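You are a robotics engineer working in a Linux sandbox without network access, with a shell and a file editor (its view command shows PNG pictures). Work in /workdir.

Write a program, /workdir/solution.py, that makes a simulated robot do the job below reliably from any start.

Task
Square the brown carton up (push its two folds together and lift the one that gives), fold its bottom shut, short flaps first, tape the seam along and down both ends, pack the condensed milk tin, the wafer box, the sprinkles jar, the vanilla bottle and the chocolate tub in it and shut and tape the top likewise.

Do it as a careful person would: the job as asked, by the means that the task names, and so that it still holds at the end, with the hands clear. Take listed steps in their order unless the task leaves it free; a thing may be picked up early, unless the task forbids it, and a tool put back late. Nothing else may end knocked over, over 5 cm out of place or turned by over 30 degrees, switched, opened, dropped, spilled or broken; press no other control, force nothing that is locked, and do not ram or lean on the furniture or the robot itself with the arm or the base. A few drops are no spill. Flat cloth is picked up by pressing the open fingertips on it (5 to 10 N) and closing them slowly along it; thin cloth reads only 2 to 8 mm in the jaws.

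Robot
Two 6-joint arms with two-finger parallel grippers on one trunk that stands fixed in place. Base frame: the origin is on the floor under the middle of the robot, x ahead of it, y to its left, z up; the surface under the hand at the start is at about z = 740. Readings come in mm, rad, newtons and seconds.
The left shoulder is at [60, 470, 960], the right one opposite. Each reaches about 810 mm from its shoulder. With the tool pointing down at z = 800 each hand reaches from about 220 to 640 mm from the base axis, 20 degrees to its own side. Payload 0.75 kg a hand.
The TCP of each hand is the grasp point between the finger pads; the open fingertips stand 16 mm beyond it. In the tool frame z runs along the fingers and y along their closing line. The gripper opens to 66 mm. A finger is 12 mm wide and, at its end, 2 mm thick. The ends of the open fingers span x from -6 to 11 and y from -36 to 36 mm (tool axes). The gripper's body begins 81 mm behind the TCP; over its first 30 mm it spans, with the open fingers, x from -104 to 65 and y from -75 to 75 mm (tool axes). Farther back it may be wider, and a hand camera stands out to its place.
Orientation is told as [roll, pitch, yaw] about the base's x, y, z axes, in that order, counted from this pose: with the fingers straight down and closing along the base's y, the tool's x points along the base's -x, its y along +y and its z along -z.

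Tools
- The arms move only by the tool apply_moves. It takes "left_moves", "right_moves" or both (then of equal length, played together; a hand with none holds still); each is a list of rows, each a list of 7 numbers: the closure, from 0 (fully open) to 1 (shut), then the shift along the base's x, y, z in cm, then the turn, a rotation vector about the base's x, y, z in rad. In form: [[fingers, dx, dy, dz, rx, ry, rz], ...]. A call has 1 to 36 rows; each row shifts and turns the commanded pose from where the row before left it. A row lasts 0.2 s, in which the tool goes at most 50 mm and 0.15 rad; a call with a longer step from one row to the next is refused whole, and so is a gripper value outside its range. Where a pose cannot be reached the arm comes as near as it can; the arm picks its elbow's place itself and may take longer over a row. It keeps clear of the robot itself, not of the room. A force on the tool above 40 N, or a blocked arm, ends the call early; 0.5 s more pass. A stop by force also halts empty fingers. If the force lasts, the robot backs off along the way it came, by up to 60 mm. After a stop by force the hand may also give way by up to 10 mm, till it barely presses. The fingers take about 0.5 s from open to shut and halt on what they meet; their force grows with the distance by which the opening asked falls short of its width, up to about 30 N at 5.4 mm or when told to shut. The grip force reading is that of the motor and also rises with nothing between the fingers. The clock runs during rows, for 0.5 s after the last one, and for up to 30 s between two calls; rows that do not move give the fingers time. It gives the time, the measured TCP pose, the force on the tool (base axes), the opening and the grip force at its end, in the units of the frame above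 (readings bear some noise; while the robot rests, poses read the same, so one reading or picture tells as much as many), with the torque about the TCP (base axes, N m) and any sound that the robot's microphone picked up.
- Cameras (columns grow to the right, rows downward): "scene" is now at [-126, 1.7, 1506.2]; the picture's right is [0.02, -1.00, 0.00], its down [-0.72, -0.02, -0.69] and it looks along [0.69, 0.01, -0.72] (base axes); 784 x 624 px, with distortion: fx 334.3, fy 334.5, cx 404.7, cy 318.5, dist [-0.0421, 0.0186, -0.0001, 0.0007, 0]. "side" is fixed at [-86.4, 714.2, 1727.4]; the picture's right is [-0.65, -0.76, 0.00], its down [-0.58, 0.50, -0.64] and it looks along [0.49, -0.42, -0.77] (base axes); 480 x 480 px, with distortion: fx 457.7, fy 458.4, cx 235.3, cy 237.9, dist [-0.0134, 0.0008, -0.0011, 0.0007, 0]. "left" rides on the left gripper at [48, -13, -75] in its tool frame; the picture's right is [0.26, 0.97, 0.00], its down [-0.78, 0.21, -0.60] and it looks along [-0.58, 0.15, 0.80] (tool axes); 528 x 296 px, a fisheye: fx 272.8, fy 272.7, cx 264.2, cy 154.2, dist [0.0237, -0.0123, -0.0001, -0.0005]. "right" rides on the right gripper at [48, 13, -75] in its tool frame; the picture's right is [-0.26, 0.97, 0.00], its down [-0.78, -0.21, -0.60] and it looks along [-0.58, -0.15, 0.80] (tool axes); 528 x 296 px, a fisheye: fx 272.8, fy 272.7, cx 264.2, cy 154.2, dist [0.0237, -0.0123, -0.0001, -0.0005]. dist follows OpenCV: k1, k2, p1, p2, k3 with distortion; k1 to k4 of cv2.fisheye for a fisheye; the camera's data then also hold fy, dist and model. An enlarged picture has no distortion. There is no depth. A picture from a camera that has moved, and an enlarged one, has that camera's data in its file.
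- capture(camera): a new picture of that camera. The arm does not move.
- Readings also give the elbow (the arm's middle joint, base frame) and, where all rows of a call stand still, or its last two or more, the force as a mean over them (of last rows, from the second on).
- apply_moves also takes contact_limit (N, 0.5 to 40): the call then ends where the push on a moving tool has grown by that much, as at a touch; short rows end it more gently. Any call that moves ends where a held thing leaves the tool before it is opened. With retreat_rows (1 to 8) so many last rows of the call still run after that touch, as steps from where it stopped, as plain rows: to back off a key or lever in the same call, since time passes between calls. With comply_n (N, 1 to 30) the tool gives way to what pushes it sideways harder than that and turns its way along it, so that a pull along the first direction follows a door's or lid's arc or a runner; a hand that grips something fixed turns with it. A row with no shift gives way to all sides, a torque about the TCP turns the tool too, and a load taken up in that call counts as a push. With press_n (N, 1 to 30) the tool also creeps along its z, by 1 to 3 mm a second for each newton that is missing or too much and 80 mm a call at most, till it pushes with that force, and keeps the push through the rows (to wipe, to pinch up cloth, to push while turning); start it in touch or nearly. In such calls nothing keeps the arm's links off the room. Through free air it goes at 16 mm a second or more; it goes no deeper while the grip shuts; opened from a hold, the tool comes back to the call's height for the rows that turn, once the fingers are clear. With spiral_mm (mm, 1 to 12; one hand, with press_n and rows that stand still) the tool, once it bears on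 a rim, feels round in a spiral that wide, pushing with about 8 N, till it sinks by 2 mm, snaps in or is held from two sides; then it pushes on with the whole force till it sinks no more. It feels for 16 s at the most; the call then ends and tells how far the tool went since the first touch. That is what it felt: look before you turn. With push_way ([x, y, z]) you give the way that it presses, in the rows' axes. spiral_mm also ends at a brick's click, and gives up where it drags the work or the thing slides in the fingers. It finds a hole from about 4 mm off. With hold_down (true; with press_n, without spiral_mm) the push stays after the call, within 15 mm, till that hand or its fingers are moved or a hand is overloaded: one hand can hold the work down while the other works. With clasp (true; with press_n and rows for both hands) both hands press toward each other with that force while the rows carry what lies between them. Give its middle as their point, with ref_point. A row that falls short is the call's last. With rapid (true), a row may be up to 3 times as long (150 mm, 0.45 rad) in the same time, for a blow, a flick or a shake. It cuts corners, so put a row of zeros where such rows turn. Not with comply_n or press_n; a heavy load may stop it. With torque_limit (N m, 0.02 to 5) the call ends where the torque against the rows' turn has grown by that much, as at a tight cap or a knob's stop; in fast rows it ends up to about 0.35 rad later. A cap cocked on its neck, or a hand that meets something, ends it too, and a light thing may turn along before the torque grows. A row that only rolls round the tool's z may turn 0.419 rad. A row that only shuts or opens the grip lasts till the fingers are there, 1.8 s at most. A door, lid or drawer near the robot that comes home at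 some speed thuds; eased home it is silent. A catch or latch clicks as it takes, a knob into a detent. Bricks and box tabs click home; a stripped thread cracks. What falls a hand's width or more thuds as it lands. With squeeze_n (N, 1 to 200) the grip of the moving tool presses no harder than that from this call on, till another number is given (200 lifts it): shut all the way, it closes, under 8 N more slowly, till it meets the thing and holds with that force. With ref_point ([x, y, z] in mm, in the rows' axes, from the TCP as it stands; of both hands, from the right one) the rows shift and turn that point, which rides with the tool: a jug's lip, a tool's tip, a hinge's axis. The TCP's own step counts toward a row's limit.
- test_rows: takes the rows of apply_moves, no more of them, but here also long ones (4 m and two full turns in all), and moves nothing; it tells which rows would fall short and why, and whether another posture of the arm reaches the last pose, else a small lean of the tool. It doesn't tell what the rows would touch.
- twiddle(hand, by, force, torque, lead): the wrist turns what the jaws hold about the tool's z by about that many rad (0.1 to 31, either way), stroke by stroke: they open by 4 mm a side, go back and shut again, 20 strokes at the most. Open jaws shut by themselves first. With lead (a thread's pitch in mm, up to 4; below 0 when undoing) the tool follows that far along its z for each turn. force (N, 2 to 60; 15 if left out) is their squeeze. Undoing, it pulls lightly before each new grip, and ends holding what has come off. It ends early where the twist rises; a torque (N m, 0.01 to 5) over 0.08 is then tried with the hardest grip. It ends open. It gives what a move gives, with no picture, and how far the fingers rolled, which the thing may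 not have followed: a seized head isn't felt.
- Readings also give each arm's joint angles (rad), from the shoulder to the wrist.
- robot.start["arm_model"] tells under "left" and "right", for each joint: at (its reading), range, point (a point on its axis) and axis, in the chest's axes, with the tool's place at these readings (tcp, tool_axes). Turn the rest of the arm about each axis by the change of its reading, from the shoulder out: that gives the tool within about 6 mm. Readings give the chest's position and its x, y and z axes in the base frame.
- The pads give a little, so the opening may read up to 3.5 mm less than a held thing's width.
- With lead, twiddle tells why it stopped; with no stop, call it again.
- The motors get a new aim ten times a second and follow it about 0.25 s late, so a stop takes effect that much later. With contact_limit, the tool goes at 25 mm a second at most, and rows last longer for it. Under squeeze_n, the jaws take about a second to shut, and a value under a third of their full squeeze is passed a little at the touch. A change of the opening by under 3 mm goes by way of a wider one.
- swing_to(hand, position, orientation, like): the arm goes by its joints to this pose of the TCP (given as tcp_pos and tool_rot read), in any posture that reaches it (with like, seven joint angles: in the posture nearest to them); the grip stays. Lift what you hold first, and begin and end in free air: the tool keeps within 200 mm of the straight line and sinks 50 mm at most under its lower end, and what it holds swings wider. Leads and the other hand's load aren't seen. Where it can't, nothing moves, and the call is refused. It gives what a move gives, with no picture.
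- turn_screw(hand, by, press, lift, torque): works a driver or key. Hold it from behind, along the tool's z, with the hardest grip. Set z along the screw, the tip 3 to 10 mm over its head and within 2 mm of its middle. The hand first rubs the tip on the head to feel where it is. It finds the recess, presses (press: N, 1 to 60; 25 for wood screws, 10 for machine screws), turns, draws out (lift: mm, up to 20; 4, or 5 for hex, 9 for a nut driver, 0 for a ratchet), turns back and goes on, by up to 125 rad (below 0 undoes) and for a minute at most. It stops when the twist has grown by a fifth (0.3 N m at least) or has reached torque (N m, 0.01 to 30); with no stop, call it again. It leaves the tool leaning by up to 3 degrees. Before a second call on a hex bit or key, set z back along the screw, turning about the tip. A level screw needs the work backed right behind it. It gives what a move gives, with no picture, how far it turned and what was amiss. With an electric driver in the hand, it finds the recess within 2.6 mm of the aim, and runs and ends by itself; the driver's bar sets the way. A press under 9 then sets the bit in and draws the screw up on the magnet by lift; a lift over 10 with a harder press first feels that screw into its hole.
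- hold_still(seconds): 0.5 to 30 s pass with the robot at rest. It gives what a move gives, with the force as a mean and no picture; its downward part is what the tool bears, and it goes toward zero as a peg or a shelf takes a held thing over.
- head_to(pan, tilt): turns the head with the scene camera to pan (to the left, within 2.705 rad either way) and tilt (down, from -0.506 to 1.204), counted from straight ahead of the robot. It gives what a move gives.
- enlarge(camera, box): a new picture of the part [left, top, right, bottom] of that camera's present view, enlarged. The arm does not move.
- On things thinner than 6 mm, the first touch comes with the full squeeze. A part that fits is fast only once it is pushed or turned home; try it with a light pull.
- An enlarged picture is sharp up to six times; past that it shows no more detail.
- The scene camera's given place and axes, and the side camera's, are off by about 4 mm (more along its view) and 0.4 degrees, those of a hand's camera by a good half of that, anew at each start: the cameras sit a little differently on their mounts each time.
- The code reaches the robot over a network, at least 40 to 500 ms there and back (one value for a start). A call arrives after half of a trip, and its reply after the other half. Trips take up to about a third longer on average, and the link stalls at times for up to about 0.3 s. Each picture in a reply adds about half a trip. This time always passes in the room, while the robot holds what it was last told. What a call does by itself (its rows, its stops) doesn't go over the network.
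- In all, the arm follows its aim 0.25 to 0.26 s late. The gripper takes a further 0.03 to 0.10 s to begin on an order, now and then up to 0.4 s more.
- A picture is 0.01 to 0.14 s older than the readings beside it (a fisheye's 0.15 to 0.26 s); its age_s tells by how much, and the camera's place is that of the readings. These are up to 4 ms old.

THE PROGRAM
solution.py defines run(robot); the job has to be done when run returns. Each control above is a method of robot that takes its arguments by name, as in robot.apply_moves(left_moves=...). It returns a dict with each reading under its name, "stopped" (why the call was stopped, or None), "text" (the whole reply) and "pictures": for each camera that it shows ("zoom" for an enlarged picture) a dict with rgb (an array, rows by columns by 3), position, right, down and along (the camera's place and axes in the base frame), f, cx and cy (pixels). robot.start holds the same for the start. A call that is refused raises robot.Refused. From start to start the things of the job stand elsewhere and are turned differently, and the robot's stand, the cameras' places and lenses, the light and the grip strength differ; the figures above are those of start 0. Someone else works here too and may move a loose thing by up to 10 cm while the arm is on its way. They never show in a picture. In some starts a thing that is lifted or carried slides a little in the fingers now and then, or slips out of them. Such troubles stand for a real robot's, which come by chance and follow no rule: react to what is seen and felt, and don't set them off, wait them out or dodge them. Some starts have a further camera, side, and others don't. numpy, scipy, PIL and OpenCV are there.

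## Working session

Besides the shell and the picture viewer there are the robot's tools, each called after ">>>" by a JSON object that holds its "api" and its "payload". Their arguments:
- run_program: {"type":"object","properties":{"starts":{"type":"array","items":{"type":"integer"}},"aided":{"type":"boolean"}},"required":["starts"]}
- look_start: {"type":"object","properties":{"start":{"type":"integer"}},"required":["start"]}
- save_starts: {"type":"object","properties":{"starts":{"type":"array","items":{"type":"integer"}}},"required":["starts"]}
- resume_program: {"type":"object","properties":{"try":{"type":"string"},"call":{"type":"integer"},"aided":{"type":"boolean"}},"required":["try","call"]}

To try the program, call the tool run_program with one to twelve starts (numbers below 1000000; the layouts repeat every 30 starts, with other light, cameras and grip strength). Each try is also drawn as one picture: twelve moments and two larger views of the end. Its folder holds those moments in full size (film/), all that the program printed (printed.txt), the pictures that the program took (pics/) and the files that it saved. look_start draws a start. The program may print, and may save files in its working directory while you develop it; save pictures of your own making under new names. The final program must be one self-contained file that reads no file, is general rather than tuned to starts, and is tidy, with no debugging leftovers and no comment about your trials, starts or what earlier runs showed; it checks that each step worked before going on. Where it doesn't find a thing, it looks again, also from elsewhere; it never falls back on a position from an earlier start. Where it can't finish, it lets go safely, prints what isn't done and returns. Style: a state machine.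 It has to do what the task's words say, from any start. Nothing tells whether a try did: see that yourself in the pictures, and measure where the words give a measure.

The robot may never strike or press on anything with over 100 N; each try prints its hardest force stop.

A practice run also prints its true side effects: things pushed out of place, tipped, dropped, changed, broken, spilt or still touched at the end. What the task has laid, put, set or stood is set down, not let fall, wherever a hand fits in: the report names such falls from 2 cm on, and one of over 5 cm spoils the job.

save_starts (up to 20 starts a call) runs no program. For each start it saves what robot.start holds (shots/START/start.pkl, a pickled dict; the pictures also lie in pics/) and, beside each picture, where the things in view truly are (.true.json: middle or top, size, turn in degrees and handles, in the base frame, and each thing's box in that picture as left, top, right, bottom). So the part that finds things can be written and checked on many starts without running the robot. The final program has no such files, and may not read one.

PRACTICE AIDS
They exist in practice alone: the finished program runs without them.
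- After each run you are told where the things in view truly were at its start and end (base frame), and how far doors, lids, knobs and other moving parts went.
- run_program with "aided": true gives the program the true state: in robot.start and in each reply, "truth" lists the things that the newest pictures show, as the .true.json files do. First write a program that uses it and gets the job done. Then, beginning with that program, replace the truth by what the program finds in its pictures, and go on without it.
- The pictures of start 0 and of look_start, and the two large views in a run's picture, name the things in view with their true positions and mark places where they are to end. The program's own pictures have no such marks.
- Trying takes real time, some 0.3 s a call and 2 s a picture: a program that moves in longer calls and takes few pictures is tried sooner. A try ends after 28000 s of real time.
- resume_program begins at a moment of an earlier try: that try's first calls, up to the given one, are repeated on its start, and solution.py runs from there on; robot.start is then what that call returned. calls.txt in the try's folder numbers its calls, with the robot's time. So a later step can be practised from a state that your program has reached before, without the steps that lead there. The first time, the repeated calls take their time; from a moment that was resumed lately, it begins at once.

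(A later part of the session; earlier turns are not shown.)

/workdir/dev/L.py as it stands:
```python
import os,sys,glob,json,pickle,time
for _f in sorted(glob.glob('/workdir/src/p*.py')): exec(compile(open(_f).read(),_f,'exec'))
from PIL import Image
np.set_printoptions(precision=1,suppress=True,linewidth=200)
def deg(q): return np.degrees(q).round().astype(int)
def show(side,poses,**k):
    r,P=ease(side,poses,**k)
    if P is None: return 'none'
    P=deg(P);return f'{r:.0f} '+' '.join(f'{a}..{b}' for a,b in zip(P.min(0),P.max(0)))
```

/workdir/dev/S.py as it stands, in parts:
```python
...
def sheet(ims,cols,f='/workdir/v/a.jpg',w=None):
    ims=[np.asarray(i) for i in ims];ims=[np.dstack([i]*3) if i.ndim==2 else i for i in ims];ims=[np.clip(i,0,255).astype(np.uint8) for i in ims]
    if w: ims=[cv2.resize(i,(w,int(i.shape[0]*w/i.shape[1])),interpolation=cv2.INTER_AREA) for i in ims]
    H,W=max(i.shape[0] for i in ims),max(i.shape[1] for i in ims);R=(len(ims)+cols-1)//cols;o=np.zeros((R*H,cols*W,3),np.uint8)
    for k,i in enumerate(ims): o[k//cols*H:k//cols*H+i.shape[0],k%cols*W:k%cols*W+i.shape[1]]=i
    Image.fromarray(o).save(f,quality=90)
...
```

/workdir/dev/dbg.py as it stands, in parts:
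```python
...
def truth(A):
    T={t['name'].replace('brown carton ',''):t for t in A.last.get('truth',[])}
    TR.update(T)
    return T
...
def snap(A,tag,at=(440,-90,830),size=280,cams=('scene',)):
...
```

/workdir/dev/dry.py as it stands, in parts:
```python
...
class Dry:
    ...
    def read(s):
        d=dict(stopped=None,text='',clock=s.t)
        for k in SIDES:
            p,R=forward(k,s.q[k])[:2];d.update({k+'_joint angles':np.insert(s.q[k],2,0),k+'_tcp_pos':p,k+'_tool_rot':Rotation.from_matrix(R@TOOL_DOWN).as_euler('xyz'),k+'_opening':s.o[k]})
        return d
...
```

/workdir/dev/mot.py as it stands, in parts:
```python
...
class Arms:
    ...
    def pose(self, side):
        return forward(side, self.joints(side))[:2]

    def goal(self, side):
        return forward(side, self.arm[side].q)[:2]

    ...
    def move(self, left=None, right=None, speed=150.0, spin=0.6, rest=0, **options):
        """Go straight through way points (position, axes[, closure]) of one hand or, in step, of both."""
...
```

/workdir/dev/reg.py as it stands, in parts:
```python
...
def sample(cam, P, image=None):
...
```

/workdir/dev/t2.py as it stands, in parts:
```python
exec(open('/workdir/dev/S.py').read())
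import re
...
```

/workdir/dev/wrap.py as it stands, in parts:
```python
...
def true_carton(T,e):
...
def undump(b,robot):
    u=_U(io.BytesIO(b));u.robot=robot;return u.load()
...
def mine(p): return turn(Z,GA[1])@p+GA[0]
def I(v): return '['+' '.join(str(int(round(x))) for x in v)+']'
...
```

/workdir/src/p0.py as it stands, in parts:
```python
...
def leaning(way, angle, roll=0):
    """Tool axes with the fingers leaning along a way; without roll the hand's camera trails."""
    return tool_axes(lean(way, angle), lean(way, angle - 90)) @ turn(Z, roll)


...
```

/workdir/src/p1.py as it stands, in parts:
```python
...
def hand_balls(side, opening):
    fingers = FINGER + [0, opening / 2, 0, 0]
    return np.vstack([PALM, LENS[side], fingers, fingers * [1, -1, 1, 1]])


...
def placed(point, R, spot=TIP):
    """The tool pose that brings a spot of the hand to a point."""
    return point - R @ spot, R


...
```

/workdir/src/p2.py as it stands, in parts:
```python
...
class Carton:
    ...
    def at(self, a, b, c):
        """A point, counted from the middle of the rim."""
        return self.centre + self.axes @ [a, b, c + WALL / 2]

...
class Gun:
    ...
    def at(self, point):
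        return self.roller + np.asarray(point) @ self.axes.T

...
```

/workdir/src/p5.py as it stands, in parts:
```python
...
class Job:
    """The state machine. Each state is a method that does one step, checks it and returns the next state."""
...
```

>>> {"api": "run_program", "payload": {"starts": [0], "aided": true}}

```text
start 0: the program ran to its end; ended at 25 s after 12 calls; force stops 0; side effects: none; picture: runs/078_start0/film.png
truly, at the start (base frame, mm): brown carton middle [493.0, -44.0, 742.0], turned -94.0 degrees; condensed milk tin middle [359.0, 205.0, 773.0], turned -3.0 degrees; brown carton inside top [444.0, -40.0, 818.0], turned -94.0 degrees; wafer box middle [442.0, 154.0, 780.0], turned 74.0 degrees; sprinkles jar middle [618.0, 144.0, 777.0], turned -4.0 degrees; vanilla bottle middle [548.0, 143.0, 781.0], turned 172.0 degrees; chocolate tub middle [643.0, 233.0, 767.0], turned 63.0 degrees; brown carton left bottom flap middle [405.0, -12.0, 748.0], turned to 0.0 degrees (shut 90.0, open 0.0); brown carton front bottom flap middle [399.0, -37.0, 742.0], turned to 0.0 degrees (shut 90.0, open 0.0); brown carton back bottom flap middle [388.0, -186.0, 751.0], turned to 0.0 degrees (shut 90.0, open 0.0); brown carton left wall middle [495.0, -19.0, 748.0], turned to 2.0 degrees (shut 90.0, open 0.0); brown carton back wall middle [481.0, -193.0, 751.0], turned to 178.0 degrees (shut 90.0, open 0.0); brown carton left top flap middle [585.0, -26.0, 748.0], turned to 0.0 degrees (shut 90.0, open 0.0); brown carton front top flap middle [587.0, -51.0, 742.0], turned to 0.0 degrees (shut 90.0, open 0.0); brown carton back top flap middle [575.0, -201.0, 751.0], turned to 0.0 degrees (shut 90.0, open 0.0); yellow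 pudding basin middle [465.0, 510.0, 776.0], turned -90.0 degrees
truly, at the end (base frame, mm): brown carton middle [493.0, -44.0, 742.0], turned -94.0 degrees; condensed milk tin middle [359.0, 205.0, 773.0], turned -3.0 degrees; brown carton inside top [444.0, -40.0, 818.0], turned -94.0 degrees; wafer box middle [442.0, 154.0, 780.0], turned 74.0 degrees; sprinkles jar middle [618.0, 144.0, 777.0], turned -4.0 degrees; vanilla bottle middle [548.0, 143.0, 781.0], turned 172.0 degrees; chocolate tub middle [643.0, 233.0, 767.0], turned 63.0 degrees; avocado cube middle [332.0, 364.0, 756.0], turned -96.0 degrees; crank paddle middle [460.0, 356.0, 800.0], turned 0.0 degrees; avocado wedge middle [332.0, 306.0, 756.0], turned -84.0 degrees; blue tasting dish middle [332.0, 335.0, 744.0], turned -90.0 degrees; yellow pudding basin middle [465.0, 510.0, 776.0], turned -90.0 degrees; brown carton left bottom flap middle [405.0, -12.0, 748.0], turned to 0.0 degrees (shut 90.0, open 0.0); coil spring middle [423.0, 276.0, 762.0], turned -90.0 degrees; brown carton front bottom flap middle [399.0, -37.0, 742.0], turned to 0.0 degrees (shut 90.0, open 0.0); oak peg board middle [450.0, 328.0, 757.0], turned -90.0 degrees
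truly, parts that move: brown carton left bottom flap turns from 90 (shut) to 0 (open) degrees: 0 at the start, 0 to 0 on the way, 0 at the end; brown carton front bottom flap turns from 90 (shut) to 0 (open) degrees: 0 at the start, 0 to 0 on the way, 0 at the end; brown carton back bottom flap turns from 90 (shut) to 0 (open) degrees: 0 at the start, 0 to 0 on the way, 0 at the end; brown carton left wall turns from 90 (shut) to 0 (open) degrees: 2 at the start, 2 to 2 on the way, 2 at the end; brown carton back wall turns from 90 (shut) to 0 (open) degrees: 178 at the start, 178 to 178 on the way, 178 at the end; brown carton left top flap turns from 90 (shut) to 0 (open) degrees: 0 at the start, 0 to 0 on the way, 0 at the end; brown carton front top flap turns from 90 (shut) to 0 (open) degrees: 0 at the start, 0 to 0 on the way, 0 at the end; brown carton back top flap turns from 90 (shut) to 0 (open) degrees: 0 at the start, 0 to 0 on the way, 0 at the end
```

```bash
cd /workdir && cat > /tmp/a.py <<'E'
exec(open('/workdir/dev/S.py').read())
ims=[]
for v,(p,R) in undump(open('runs/078_start0/prof.pkl','rb').read(),None):
    k=3;xs,zs=np.meshgrid(np.arange(-140,100,1/k),np.arange(-160,30,1/k));P=p+xs[...,None]*R[:,0]+zs[...,None]*R[:,2]
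    im=np.clip(255*(v.sample(v.rgb.astype(np.float32),P)[0]/255)**.6,0,255).astype(np.uint8).copy();f=lambda x,z:(int((x+140)*k),int((z+160)*k))
    for b in hand_balls('right',66): cv2.circle(im,f(b[0],b[2]),int(b[3]*k),(0,255,0),1)
    for x in range(-120,100,20): cv2.putText(im,str(x),f(x,28),0,.4,(0,0,255));cv2.line(im,f(x,20),f(x,24),(0,0,255))
    for z in range(-140,20,20): cv2.putText(im,str(z),f(-139,z),0,.4,(0,0,255));cv2.line(im,f(-140,z),f(-120,z),(0,0,255))
    ims.append(im)
sheet(ims,2)
E
python3 /tmp/a.py
```

```text
(no output)
```

View /workdir/v/a.jpg

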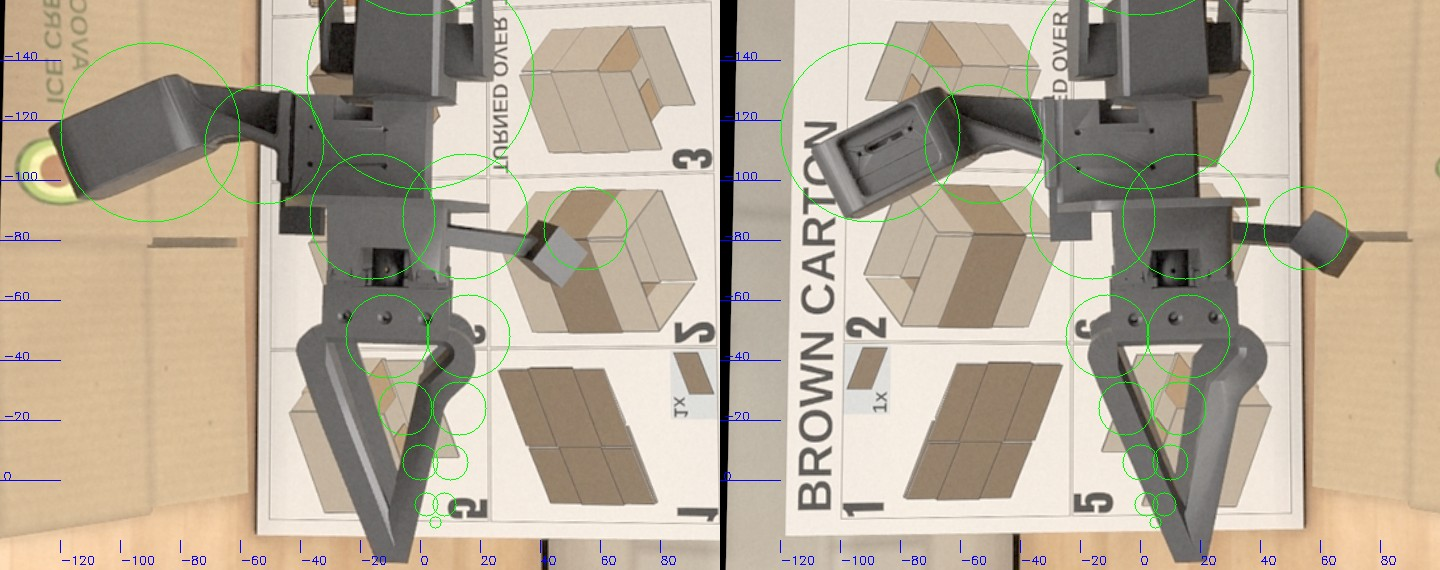

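```bash
cd /workdir && cat > dev/x3.py <<'E'
def probe(J):
    A=J.arms;box=J.carton
    for L,b in ((-2,-27),(4,-27),(8,-20),(8,-27),(8,-33)):
        o=[]
        for h in (-6,-12,-16,-20,-24,-28):
            A.move(right=placed(box.at(0,b,h),leaning(box.b,L)),speed=30);c=true_carton(truth(A.last),box)
            o.append(f"{h}:e{(A.pose('right')[0]-A.goal('right')[0])[2]:.0f} F{A.last['right_contact_force'][2]:.0f} {I(c.flaps[[0,1,3]])}")
        print(L,b,*o[1:],I((mine(c.centre)-box.centre)@box.axes));snap(J,f'p{L}_{-b}',box.at(0,0,20),110)
        A.move(right=placed(box.at(0,b,-6),leaning(box.b,L)),speed=30)
Job.fold_long_flaps=probe
E
dev/mk "x3.py" 77_97 8; ls runs/077_start97/m0*
```

```text
runs/077_start97/m00_survey_0.0.pklTraceback (most recent call last):
  File "/workdir/dev/mk", line 7, in <module>
    a=sys.argv[2].split('_');r=glob.glob(f'/workdir/runs/{int(a[0]):03d}_'+(f'start{a[1]}' if a[1:] else '*'))[0];f=glob.glob(f'{r}/m{int(sys.argv[3]):02d}_*.pkl')[0];t=float(f[:-4].split('_')[-1])
                                                                                                                    ~~~~~~~~~~~~~~~~~~~~~~~~~~~~~~~~~~~~~~~~~~~~~~~^^^
IndexError: list index out of range
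```

```bash
cd /workdir; ls; ls src dev v | head -150; wc -l src/*.py; ls runs | tail -30; du -sh runs; df -h . | tail -1
```

```text
dev
pics
runs
shots
solution.py
src
start0
v
dev:
L.py
S.py
arm.py
c1.pkl
c1.py
c2.pkl
c2.py
c9.py
col.py
d2.py
d3.py
dbg.py
dry.py
e1.py
e10.py
e11.py
e12.py
e13.py
e14.py
e15.py
e16.py
e17.py
e18.py
e19.py
e2.py
e20.py
e21.py
e22.py
e23.py
e24.py
e3.py
e4.py
e5.py
e6.py
e7.py
e8.py
e9.py
ed.py
f1.py
f2.py
f3.py
f4.py
f5.py
f6.py
fm.py
g1.py
g2.py
kin.py
last
lib.py
lie.py
lk.py
m.py
mk
mont.py
mot.py
par
plot.py
pr
rect.py
reg.py
steps.py
t1.py
t2.py
t3.py
teyes.py
top.py
tr.py
v1.py
v1b.py
v2.py
v3.py
v4.py
v5.py
v6.py
v7.py
v8.py
wrap.py
x1.py
x2.py
x3.py

src:
p0.py
p1.py
p2.py
p3.py
p3b.py
p3z.py
p4.py
p5.py

v:
a.jpg
a.png
cal1.pkl
cal13.pkl
cal15.pkl
cal18.pkl
cal19.pkl
cal2.pkl
cal21.pkl
cal23.pkl
cal29.pkl
cal4.pkl
cal8.pkl
cal9.pkl
f0.pkl
f1.pkl
f10.pkl
f11.pkl
f12.pkl
f13.pkl
f14.pkl
f15.pkl
f16.pkl
f17.pkl
f18.pkl
f19.pkl
f2.pkl
f20.pkl
f21.pkl
f22.pkl
f23.pkl
f24.pkl
f25.pkl
f26.pkl
f27.pkl
f28.pkl
f29.pkl
f3.pkl
f4.pkl
f5.pkl
f6.pkl
f7.pkl
f8.pkl
f9.pkl
layouts.jpg
m0.jpg
m1.jpg
p.png
p13.png
p16.png
p20.png
p23.png
p6.png
r1.png
r13.png
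r15.png
   144 src/p0.py
   348 src/p1.py
   136 src/p2.py
   147 src/p3.py
   379 src/p3b.py
   184 src/p3z.py
   245 src/p4.py
   810 src/p5.py
  2393 total
074_start56
074_start57
074_start58
075_start22
075_start32
075_start4
075_start57
075_start58
075_start6
076_start65
076_start66
076_start70
076_start72
076_start74
076_start76
076_start80
076_start88
077_start100
077_start101
077_start102
077_start106
077_start114
077_start115
077_start80
077_start88
077_start93
077_start95
077_start96
077_start97
078_start0
7.7G	runs
/dev/vda        252G  9.4G   72G  12% /
```

```bash
cd /workdir; cat src/p0.py src/p1.py
```

```text
"""Set up a flat carton, tape its bottom, pack five goods in it and tape its top.

Lengths are in mm and forces in N. Angles are in degrees, except those of the joints, which are in rad.
"""
import contextlib
import copy
import itertools
from collections import namedtuple

import cv2
import numpy as np
from scipy import ndimage
from scipy.optimize import least_squares
from scipy.sparse.csgraph import dijkstra
from scipy.spatial.transform import Rotation

X, Y, Z = np.eye(3)
LEVEL = np.array([1.0, 1.0, 0.0])
TABLE = 740.0
SIDES = ('left', 'right')
OTHER = {'left': 'right', 'right': 'left'}
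TOOL_DOWN = np.diag([-1.0, 1.0, -1.0])


class Trouble(Exception):
    """A step cannot be done as planned."""


class Blocked(Trouble):
    """An arm finds no free way, and has not moved."""


# ---------------------------------------------------------------- geometry

def norm(v):
    return np.linalg.norm(v, axis=-1)


def unit(v):
    v = np.asarray(v, float)
    return v / norm(v)[..., None]


def turn(axis, angle):
    """The rotation about an axis by an angle, or one for each of many angles."""
    x, y, z = unit(axis)
    K = np.array([[0, -z, y], [z, 0, -x], [-y, x, 0]])
    angle = np.radians(angle)[..., None, None]
    return np.eye(3) + np.sin(angle) * K + (1 - np.cos(angle)) * (K @ K)


def heading(angle):
    return turn(Z, angle) @ X


def bearing(v):
    return np.degrees(np.arctan2(v[1], v[0]))


def wrap(angle, period=360):
    return (angle + period / 2) % period - period / 2


def cos(angle):
    return np.cos(np.radians(angle))


def sin(angle):
    return np.sin(np.radians(angle))


def rotvec(R):
    return Rotation.from_matrix(R).as_rotvec()


def rotation(vector):
    return cv2.Rodrigues(np.asarray(vector, float))[0]


def lean(way, angle):
    """The direction that points down, leaning by an angle along a level way."""
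    return unit(way * LEVEL) * sin(angle) - Z * cos(angle)


def tool_axes(z, x):
    z = unit(z)
    x = unit(x - z * (x @ z))
    return np.column_stack([x, np.cross(z, x), z])


def leaning(way, angle, roll=0):
    """Tool axes with the fingers leaning along a way; without roll the hand's camera trails."""
    return tool_axes(lean(way, angle), lean(way, angle - 90)) @ turn(Z, roll)


def blend(a, b, t):
    return a[0] + (b[0] - a[0]) * t, rotation(rotvec(b[1] @ a[1].T) * t) @ a[1]


def count(a, b, shift, angle):
    """Into how many steps the way from pose a to pose b must be cut."""
    return int(max(norm(b[0] - a[0]) / shift, np.degrees(norm(rotvec(b[1] @ a[1].T))) / angle)) + 1


class Solid:
    """A box, rounded about its third axis by a radius."""

    def __init__(self, centre, half, axes=None, radius=0.0):
        self.centre, self.half = np.array(centre, float), np.array(half, float)
        self.axes, self.radius = np.eye(3) if axes is None else axes, radius

    def distance(self, P):
        d = np.abs((P - self.centre) @ self.axes) - self.half
        x, y, z = d[..., 0], d[..., 1], d[..., 2]
        flat = np.hypot(np.maximum(x, 0), np.maximum(y, 0)) + np.minimum(np.maximum(x, y), 0) - self.radius
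        return np.hypot(np.maximum(flat, 0), np.maximum(z, 0)) + np.minimum(np.maximum(flat, z), 0)

    def hides(self, eye, P):
        half = self.half + 0.9 * self.radius * LEVEL - 0.3
        start, rays = (eye - self.centre) @ self.axes, (P - eye) @ self.axes + 1e-9
        one, two = (-half - start) / rays, (half - start) / rays
        enter, leave = np.minimum(one, two).max(-1), np.maximum(one, two).min(-1)
        return (enter < np.minimum(leave, 1)) & (leave > 0)


class Balls:
    """A body made of balls."""

    def __init__(self, centres, radii):
        self.centres, self.radii = centres, radii

    def distance(self, P):
        square = (P * P).sum(-1)[..., None] - 2 * P @ self.centres.T + (self.centres ** 2).sum(-1)
        return (np.sqrt(np.maximum(square, 0)) - self.radii).min(-1)

    def hides(self, eye, P):
        rays, lengths, hidden = unit(P - eye), norm(P - eye), np.zeros(P.shape[:-1], bool)
        for offset, radius in zip(self.centres - eye, self.radii):
            along = rays @ offset
            hidden |= (along > np.sqrt(max(offset @ offset - (radius + 2) ** 2, 0))) & (along < lengths)
        return hidden

    def clearance(self, solids):
        return np.min([(solid.distance(self.centres) - self.radii).min(-1) for solid in solids], axis=0)


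# ---------------------------------------------------------------- the arms

SHOULDER = {'left': np.array([60.0, 470.0, 960.0]), 'right': np.array([60.0, -470.0, 960.0])}
MIRROR = {'left': np.array([-1, 1, 1, -1, 1, -1.0]), 'right': np.ones(6)}
UPPER, FORE, HAND, CRANK = np.hypot(300, 60), 300.0, 200.0, np.arctan2(60, 300)

# The range of the joints. The elbow stays bent, since the friction of a stretched arm reads as a great force.
LOW = np.array([-3.054, -1.815, CRANK + 0.36, -3.054, -1.832, -3.054])
HIGH = np.array([3.054, 1.221, 3.106, 3.054, 2.199, 3.054])

# How each shoulder sits on the trunk, as a shift and a tilt: as the robot takes it, and as the calibration finds it.
NOMINAL = np.zeros(3), np.eye(3)
SEAT = dict.fromkeys(SIDES, NOMINAL)

# How far each joint trails its command: by give (rad per N m) and by friction (rad, and rad per N m).
GIVE = np.array([0.0, 3.0, 1.7, 10.0, 6.0, 14.0]) * 1e-3
DRAG = np.array([3.0, 7.5, 7.0, 4.0, 5.0, 4.5]) * 1e-3
DRAG_BY_LOAD = np.array([0.0, 1.75, 0.7, 0.0, 0.0, 0.0]) * 1e-3

# The greatest torque (N m) that a shoulder lifts.
SHOULDER_TORQUE = 11.95

# The hand as balls (x, y, z, radius) in tool axes; a finger's y counts from its pad.
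TIP, TIP_EDGE = np.array([4.0, 0.0, 16.0]), np.array([0.0, 0.0, 16.0])
PALM = np.array([[x, y, -88, 21] for x in (-16, 15) for y in (-58, -29, 0, 29, 58)]
                + [[-90, 0, -116, 30], [-52, 0, -112, 20], [0, 0, -135, 38], [0, 0, -190, 35]], float)
FINGER = np.array([[-11, 15, -48, 14], [16, 15, -48, 14], [-5, 10, -24, 9], [13, 10, -24, 9],
                   [0, 5, -6, 6], [10, 5, -6, 6], [2, 2, 8, 4], [8, 2, 8, 4], [5, 1, 14, 2]], float)
LENS = {'left': np.array([55.0, -14, -84, 14]), 'right': np.array([55.0, 14, -84, 14])}
TRUNK = [Solid([-115, 0, 640], [300, 700, 200])] + [Solid(SHOULDER[s] - 40 * Z, [0, 0, 90], radius=85) for s in SIDES]


def forward(side, q, seat=None):
    """The tool's position and axes, the wrist and the elbow, for one posture or many."""
    q = np.moveaxis(np.degrees(q) * MIRROR[side], -1, 0)
    shift, tilt = seat or SEAT[side]
    R = tilt @ turn(Z, q[0]) @ turn(Y, q[1])
    elbow = SHOULDER[side] + shift + R @ [60, 0, 300]
    R = R @ turn(Y, q[2])
    wrist = elbow + FORE * R[..., 2]
    R = R @ turn(Z, q[3]) @ turn(Y, q[4]) @ turn(Z, q[5])
    return wrist + HAND * R[..., 2], R, wrist, elbow


def margin(q):
    return np.minimum(q - LOW, HIGH - q).min(-1)


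def postures(side, p, R):
    """The elbow-up joint angles that put the tool in a pose."""
    shift, seat = SEAT[side]
    w, R = (p - HAND * R[:, 2] - SHOULDER[side] - shift) @ seat, seat.T @ R
    if norm(w) > UPPER + FORE - 1:
        return []
    bend = np.arccos((w @ w - UPPER ** 2 - FORE ** 2) / (2 * UPPER * FORE))
    tilt = np.arctan2(np.hypot(w[0], w[1]), w[2]) - np.arctan2(FORE * np.sin(bend), UPPER + FORE * np.cos(bend))
    arm = [np.arctan2(w[1], w[0]), tilt - CRANK, bend + CRANK]
    M = (turn(Z, bearing(w)) @ turn(Y, np.degrees(tilt + bend))).T @ R
    found = [np.array(arm + [np.arctan2(s * M[1, 2], s * M[0, 2]), s * np.arccos(np.clip(M[2, 2], -1, 1)),
                             np.arctan2(s * M[2, 1], -s * M[2, 0])]) * MIRROR[side] for s in (1, -1)]
    return [q for q in found if margin(q) > 0]


def posture(side, p, R, near):
    return min(postures(side, p, R), key=lambda q: np.abs(q - near).sum(), default=None)


def torques(side, q, loads=()):
    """Joint torques (N m) from the arm's weight and from loads (point in tool axes, force)."""
    m = MIRROR[side]
    p, R, wrist, elbow = forward(side, q)
    shoulder, pitch, fore = SHOULDER[side], turn(Z, np.degrees(q[0] * m[0])) @ Y, unit(wrist - elbow)
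    axes = np.array([Z, pitch, pitch, fore, turn(fore, np.degrees(q[3] * m[3])) @ pitch, R[:, 2]]) * m[:, None]
    points = np.array([shoulder, shoulder, elbow, wrist, wrist, wrist])
    forces = [(wrist + R @ [-10, 0, 90], -8.8 * Z, 6), ((wrist + elbow) / 2, -8.8 * Z, 3), (0.3 * shoulder + 0.7 * elbow, -7.8 * Z, 2)]
    tau = np.zeros(6)
    for point, force, n in forces + [(p + R @ point, force, 6) for point, force in loads]:
        tau[:n] += (np.cross(point - points[:n], force) * axes[:n]).sum(1) / 1000
    return tau


def hand_balls(side, opening):
    fingers = FINGER + [0, opening / 2, 0, 0]
    return np.vstack([PALM, LENS[side], fingers, fingers * [1, -1, 1, 1]])


def body(side, q, opening=66.0, held=()):
    """The hand, what it holds and the forearm as balls, for one posture or many."""
    p, R, wrist, elbow = forward(side, q)
    local = np.vstack([hand_balls(side, opening), *held])
    hand = p[..., None, :] + local[:, :3] @ np.swapaxes(R, -1, -2)
    fore = wrist[..., None, :] + np.linspace(0.15, 1, 7)[:, None] * (elbow - wrist)[..., None, :]
    return Balls(np.concatenate([hand, fore], -2), np.r_[local[:, 3], [35] * 7])


def trace(side, poses, q):
    """The postures along a stroke that begins in posture q; None if the arm cannot follow it."""
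    path = [q]
    for a, b in zip(poses, poses[1:]):
        n = count(a, b, 40, 14)
        for k in range(1, n + 1):
            q = posture(side, *blend(a, b, k / n), path[-1])
            if q is None or np.abs(q - path[-1]).max() > 1.0:
                return None
            path.append(q)


def ease(side, poses, solids=(), opening=66.0):
    """The room in mm (a radian of joint travel counts as 100) that the best postures leave along a stroke, and those postures."""
    best = -np.inf, None
    for q in postures(side, *poses[0][:2]):
        path = trace(side, poses, q)
        if path is not None:
            room = min(100 * margin(path).min(), 100 * (np.abs(path[:, 4]).min() - 0.12),
                       body(side, path, opening).clearance(TRUNK + list(solids)).min())
            if room > best[0]:
                best = room, path
            if room > 10:
                break
    return best


def easiest(side, strokes):
    """The first of some strokes that leaves an arm room enough, or else the one that leaves the most."""
    return max(strokes, key=lambda stroke: min(ease(side, stroke)[0], 10))


def glide(a, b, n):
    """n postures from a to b. The forearm and the hand roll only while the wrist is bent."""
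    path = np.linspace(a, b, n)
    pace = np.clip((np.abs(path[1:, 4] + path[:-1, 4]) / 2 - 0.15) / 0.35, 0.01, 1)
    path[1:, 3::2] = a[3::2] + np.outer(np.cumsum(pace) / pace.sum(), (b - a)[3::2])
    return path


def placed(point, R, spot=TIP):
    """The tool pose that brings a spot of the hand to a point."""
    return point - R @ spot, R


class Arm:
    """One arm: its calibration, what it bears, its goal and the command that leads there."""

    def __init__(self, side):
        self.side, SEAT[side] = side, NOMINAL
        self.offset = np.zeros(6)
        self.way = np.zeros(6)
        self.loads, self.held = [], []
        self.grip = 0.0
        self.q = self.command = None

    def calibrate(self, offset, seat):
        self.q, self.offset, SEAT[self.side] = self.q + offset - self.offset, offset, seat

    def steer(self, q):
        """The pose to command so that the soft joints come to stand at the true angles q."""
        self.way = np.clip(self.way + (q - self.q) / 0.004, -1, 1)
        tau = torques(self.side, q, self.loads)
        lag = GIVE * tau - self.way * (DRAG + DRAG_BY_LOAD * np.abs(tau))
        self.q = q
        return forward(self.side, q - self.offset - lag, NOMINAL)[:2]

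    def row(self, p, R, grip):
        """The row that takes the command to this pose."""
        shift, spin = np.round((p - self.command[0]) / 10, 2), np.round(rotvec(R @ self.command[1].T), 3)
        self.command, self.grip = (self.command[0] + 10 * shift, rotation(spin) @ self.command[1]), grip
        return [float(grip), *shift.tolist(), *spin.tolist()]

    def press(self, force):
        """From the next move on, bear down with the fingertips."""
        self.loads = [(TIP, force * Z)] if force else []


class Arms:
    """Both arms, moved through true tool poses."""

    def __init__(self, robot):
        self.robot = robot
        self.last = robot.start
        self.heard = ''  #D
        self.arm = {side: Arm(side) for side in SIDES}
        for side in SIDES:
            self.adopt(side)

    def __getitem__(self, side):
        return self.arm[side]

    def joints(self, side):
        return np.delete(self.last[side + '_joint angles'], 2) + self[side].offset

    def pose(self, side):
        return forward(side, self.joints(side))[:2]

    def goal(self, side):
        return forward(side, self[side].q)[:2]

    def opening(self, side):
        return self.last[side + '_opening']

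    def body(self, side):
        return body(side, self.joints(side), self.opening(side), self[side].held)

    def adopt(self, side):
        """Take the measured pose for the commanded one."""
        R = Rotation.from_euler('xyz', self.last[side + '_tool_rot']).as_matrix() @ TOOL_DOWN
        self[side].command, self[side].q = (np.array(self.last[side + '_tcp_pos'], float), R), self.joints(side)

    def swing(self, side, q):
        """Go to a posture by an absolute command, which the relative rows then count from; tells whether the robot did."""
        arm, before = self[side], self[side].q
        p, R = arm.steer(q)
        rpy = Rotation.from_matrix(R @ TOOL_DOWN).as_euler('xyz')
        try:
            self.last = self.robot.swing_to(hand=side, position=p.tolist(), orientation=rpy.tolist(),
                                            like=np.insert(q - arm.offset, 2, 0).tolist())
        except self.robot.Refused:
            print('   refused', side)  #D
            arm.q = before
            return False
        arm.command = p, R
        if self.last['stopped']:
            self.adopt(side)
            raise Trouble(self.last['stopped'])
        return True

    def settle(self):
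        """Give both arms a known command that keeps them where they are."""
        for side in SIDES:
            self.adopt(side)
            with contextlib.suppress(Trouble):
                self.swing(side, np.clip(self[side].q, LOW + 0.05, HIGH - 0.05))

    def play(self, frames, rest=0, **options):
        """Run through frames, each a dict of (posture, closure) by side."""
        sides = list(frames[0])
        steps = [{s: (*self[s].command, self[s].grip) for s in sides}]
        for frame in frames:
            old, new = steps[-1], {s: (*self[s].steer(q), grip) for s, (q, grip) in frame.items()}
            n = max(count(old[s], new[s], 49, 8.4) for s in sides)
            steps += [{s: (*blend(old[s], new[s], (k + 1) / n), new[s][2]) for s in sides} for k in range(n)]
        steps += [steps[-1]] * rest
        for first in range(1, len(steps), 36):
            rows = {s + '_moves': [self[s].row(*step[s]) for step in steps[first:first + 36]] for s in sides}
            self.last = self.robot.apply_moves(**rows, **options)
            lines = self.last['text'].split('\n')
            self.heard += ' '.join(line for line in lines if 'heard' in line)  #D
            why = self.last['stopped'] or next((line for line in lines if 'out of reach' in line), None)
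            if why:
                print('   why', why[60:330])  #D
                raise Trouble(why)
        for s in sides:
            if np.abs(self.joints(s) - self[s].q).max() > 1:
                self[s].q = self.joints(s)

    def move(self, left=None, right=None, speed=150.0, spin=35.0, rest=0, **options):
        """Go straight through way points (position, axes[, closure]) of one hand or, in step, of both. None keeps a part as it is."""
        paths = {s: w if isinstance(w, list) else [w] for s, w in zip(SIDES, (left, right)) if w is not None}
        frames = [{s: (self[s].q, self[s].grip) for s in paths}]
        for i in range(max(map(len, paths.values()))):
            legs = {}
            for s, path in paths.items():
                a, w = forward(s, frames[-1][s][0]), path[min(i, len(path) - 1)]
                b = a[0] if w[0] is None else np.asarray(w[0], float), a[1] if w[1] is None else w[1]
                legs[s] = a, b, w[2] if len(w) > 2 else frames[-1][s][1]
            n = max(count(a, b, 0.2 * speed, 0.2 * spin) for a, b, _ in legs.values())
            for k in range(1, n + 1):
                frames.append({s: (posture(s, *blend(a, b, k / n), frames[-1][s][0]), grip) for s, (a, b, grip) in legs.items()})
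                for s in paths:
                    if frames[-1][s][0] is None or np.abs(frames[-1][s][0] - frames[-2][s][0]).max() > 2:
                        raise Trouble(f'the {s} hand cannot reach {np.round(legs[s][1][0])}')
        self.play(frames[1:], rest, **options)

    def shift(self, left=None, right=None, **options):
        self.move(**{s: (self.goal(s)[0] + by, None) for s, by in zip(SIDES, (left, right)) if by is not None}, **options)

    def route(self, side, start, goal, solids, safe=22.0):
        """Postures between which the arm can go straight in joint space without touching anything."""
        held, nodes = self[side].held, []
        for q in (start, goal):
            p, R = forward(side, q)[:2]
            inward = unit((SHOULDER[side] - p) * LEVEL)
            aside = 60 * Z + 45 * heading(np.arange(0, 360, 60))
            for step in (50 * Z, 130 * Z + 30 * inward, -60 * R[:, 2], 100 * Z - 100 * R[:, 2], 150 * Z + 150 * inward, *aside):
                nodes.append(posture(side, p + step, R, q))
        spread = np.random.default_rng(0).uniform(-1, 1, (80, 6)) * [0.6, 0.5, 0.5, 0.4, 0.5, 0.5] - [0, 0.4, 0, 0, 0, 0]
        nodes += [q for q in np.linspace(start, goal, 80) + spread if abs(q[4]) > 0.4]
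        nodes = np.array([start, goal] + [q for q in nodes if q is not None and margin(q) > 0.06])
        centres = body(side, nodes, 66, held).centres[:, ::4]
        length = norm(centres[:, None] - centres).max(-1) + 40 * norm(nodes[:, None] - nodes) + 30
        opening = max(self.opening(side), 66 * (1 - self[side].grip))

        def room(path):
            balls = body(side, path, opening, held)
            return np.array([balls.clearance([solid]) for solid in solids]), balls.centres[:, ::4]

        def clear(path):
            have, where = room(path)
            allowed = [at_ends[:, k, None] - 2 + 0.1 * np.maximum(norm(where - centres[k]).max(-1) - 30, 0) for k in (0, 1)]
            return (have >= np.minimum(np.minimum(*allowed), safe)).all(0)

        at_ends = room(nodes[:2])[0]
        length[:, ~clear(nodes)] = np.inf
        checked = set()
        for _ in range(400):
            before = dijkstra(length, indices=0, return_predecessors=True)[1]
            if before[1] < 0:
                break
            way = [1]
            while way[0]:
                way.insert(0, before[way[0]])
            for i, j in zip(way, way[1:]):
                if (i, j) not in checked and not clear(glide(nodes[i], nodes[j], int(length[i, j] / 15))).all():
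                    length[i, j] = length[j, i] = np.inf
                    break
                checked.add((i, j))
            else:
                return nodes[way]
        if safe > 3:
            return self.route(side, start, goal, solids, safe / 3)
        raise Blocked(f'the {side} arm finds no free way')

    def travel(self, side, goal, solids, grip=None, speed=260.0):
        """Take one arm to a posture through free air; where the wrist passes through straight, it swings by its joints."""
        arm = self[side]
        way = self.route(side, arm.q, goal, TRUNK + list(solids) + [self.body(OTHER[side])])
        track = []
        for a, b in zip(way, way[1:]):
            n = max(count(forward(side, a), forward(side, b), 0.17 * speed, 7.4), int(np.abs(b - a).max() / 0.2) + 1)
            track += list(glide(a, b, n + 1)[1:])
        grip = arm.grip if grip is None else grip
        frames = [{side: (q, max(grip, arm.grip))} for q in track[:-1]] + [{side: (goal, grip)}]
        while frames:
            bends = np.array([frame[side][0][4] for frame in frames]) * np.sign(arm.q[4])
            if bends.min() >= 0:
                return self.play(frames)
            across = np.argmax(bends < 0)
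            before = max(np.flatnonzero(bends[:across] > 0.2) + 1, default=0)
            after = across + min(np.flatnonzero(np.abs(bends[across:]) > 0.2), default=len(frames) - 1 - across)
            if before:
                self.play(frames[:before])
            if not self.swing(side, frames[after][side][0]):
                self.play(frames[before:after + 1])
                if np.abs(self.joints(side) - frames[after][side][0]).max() > 0.5:
                    raise Trouble(f'the {side} wrist did not turn over')
            frames = frames[after:]
```

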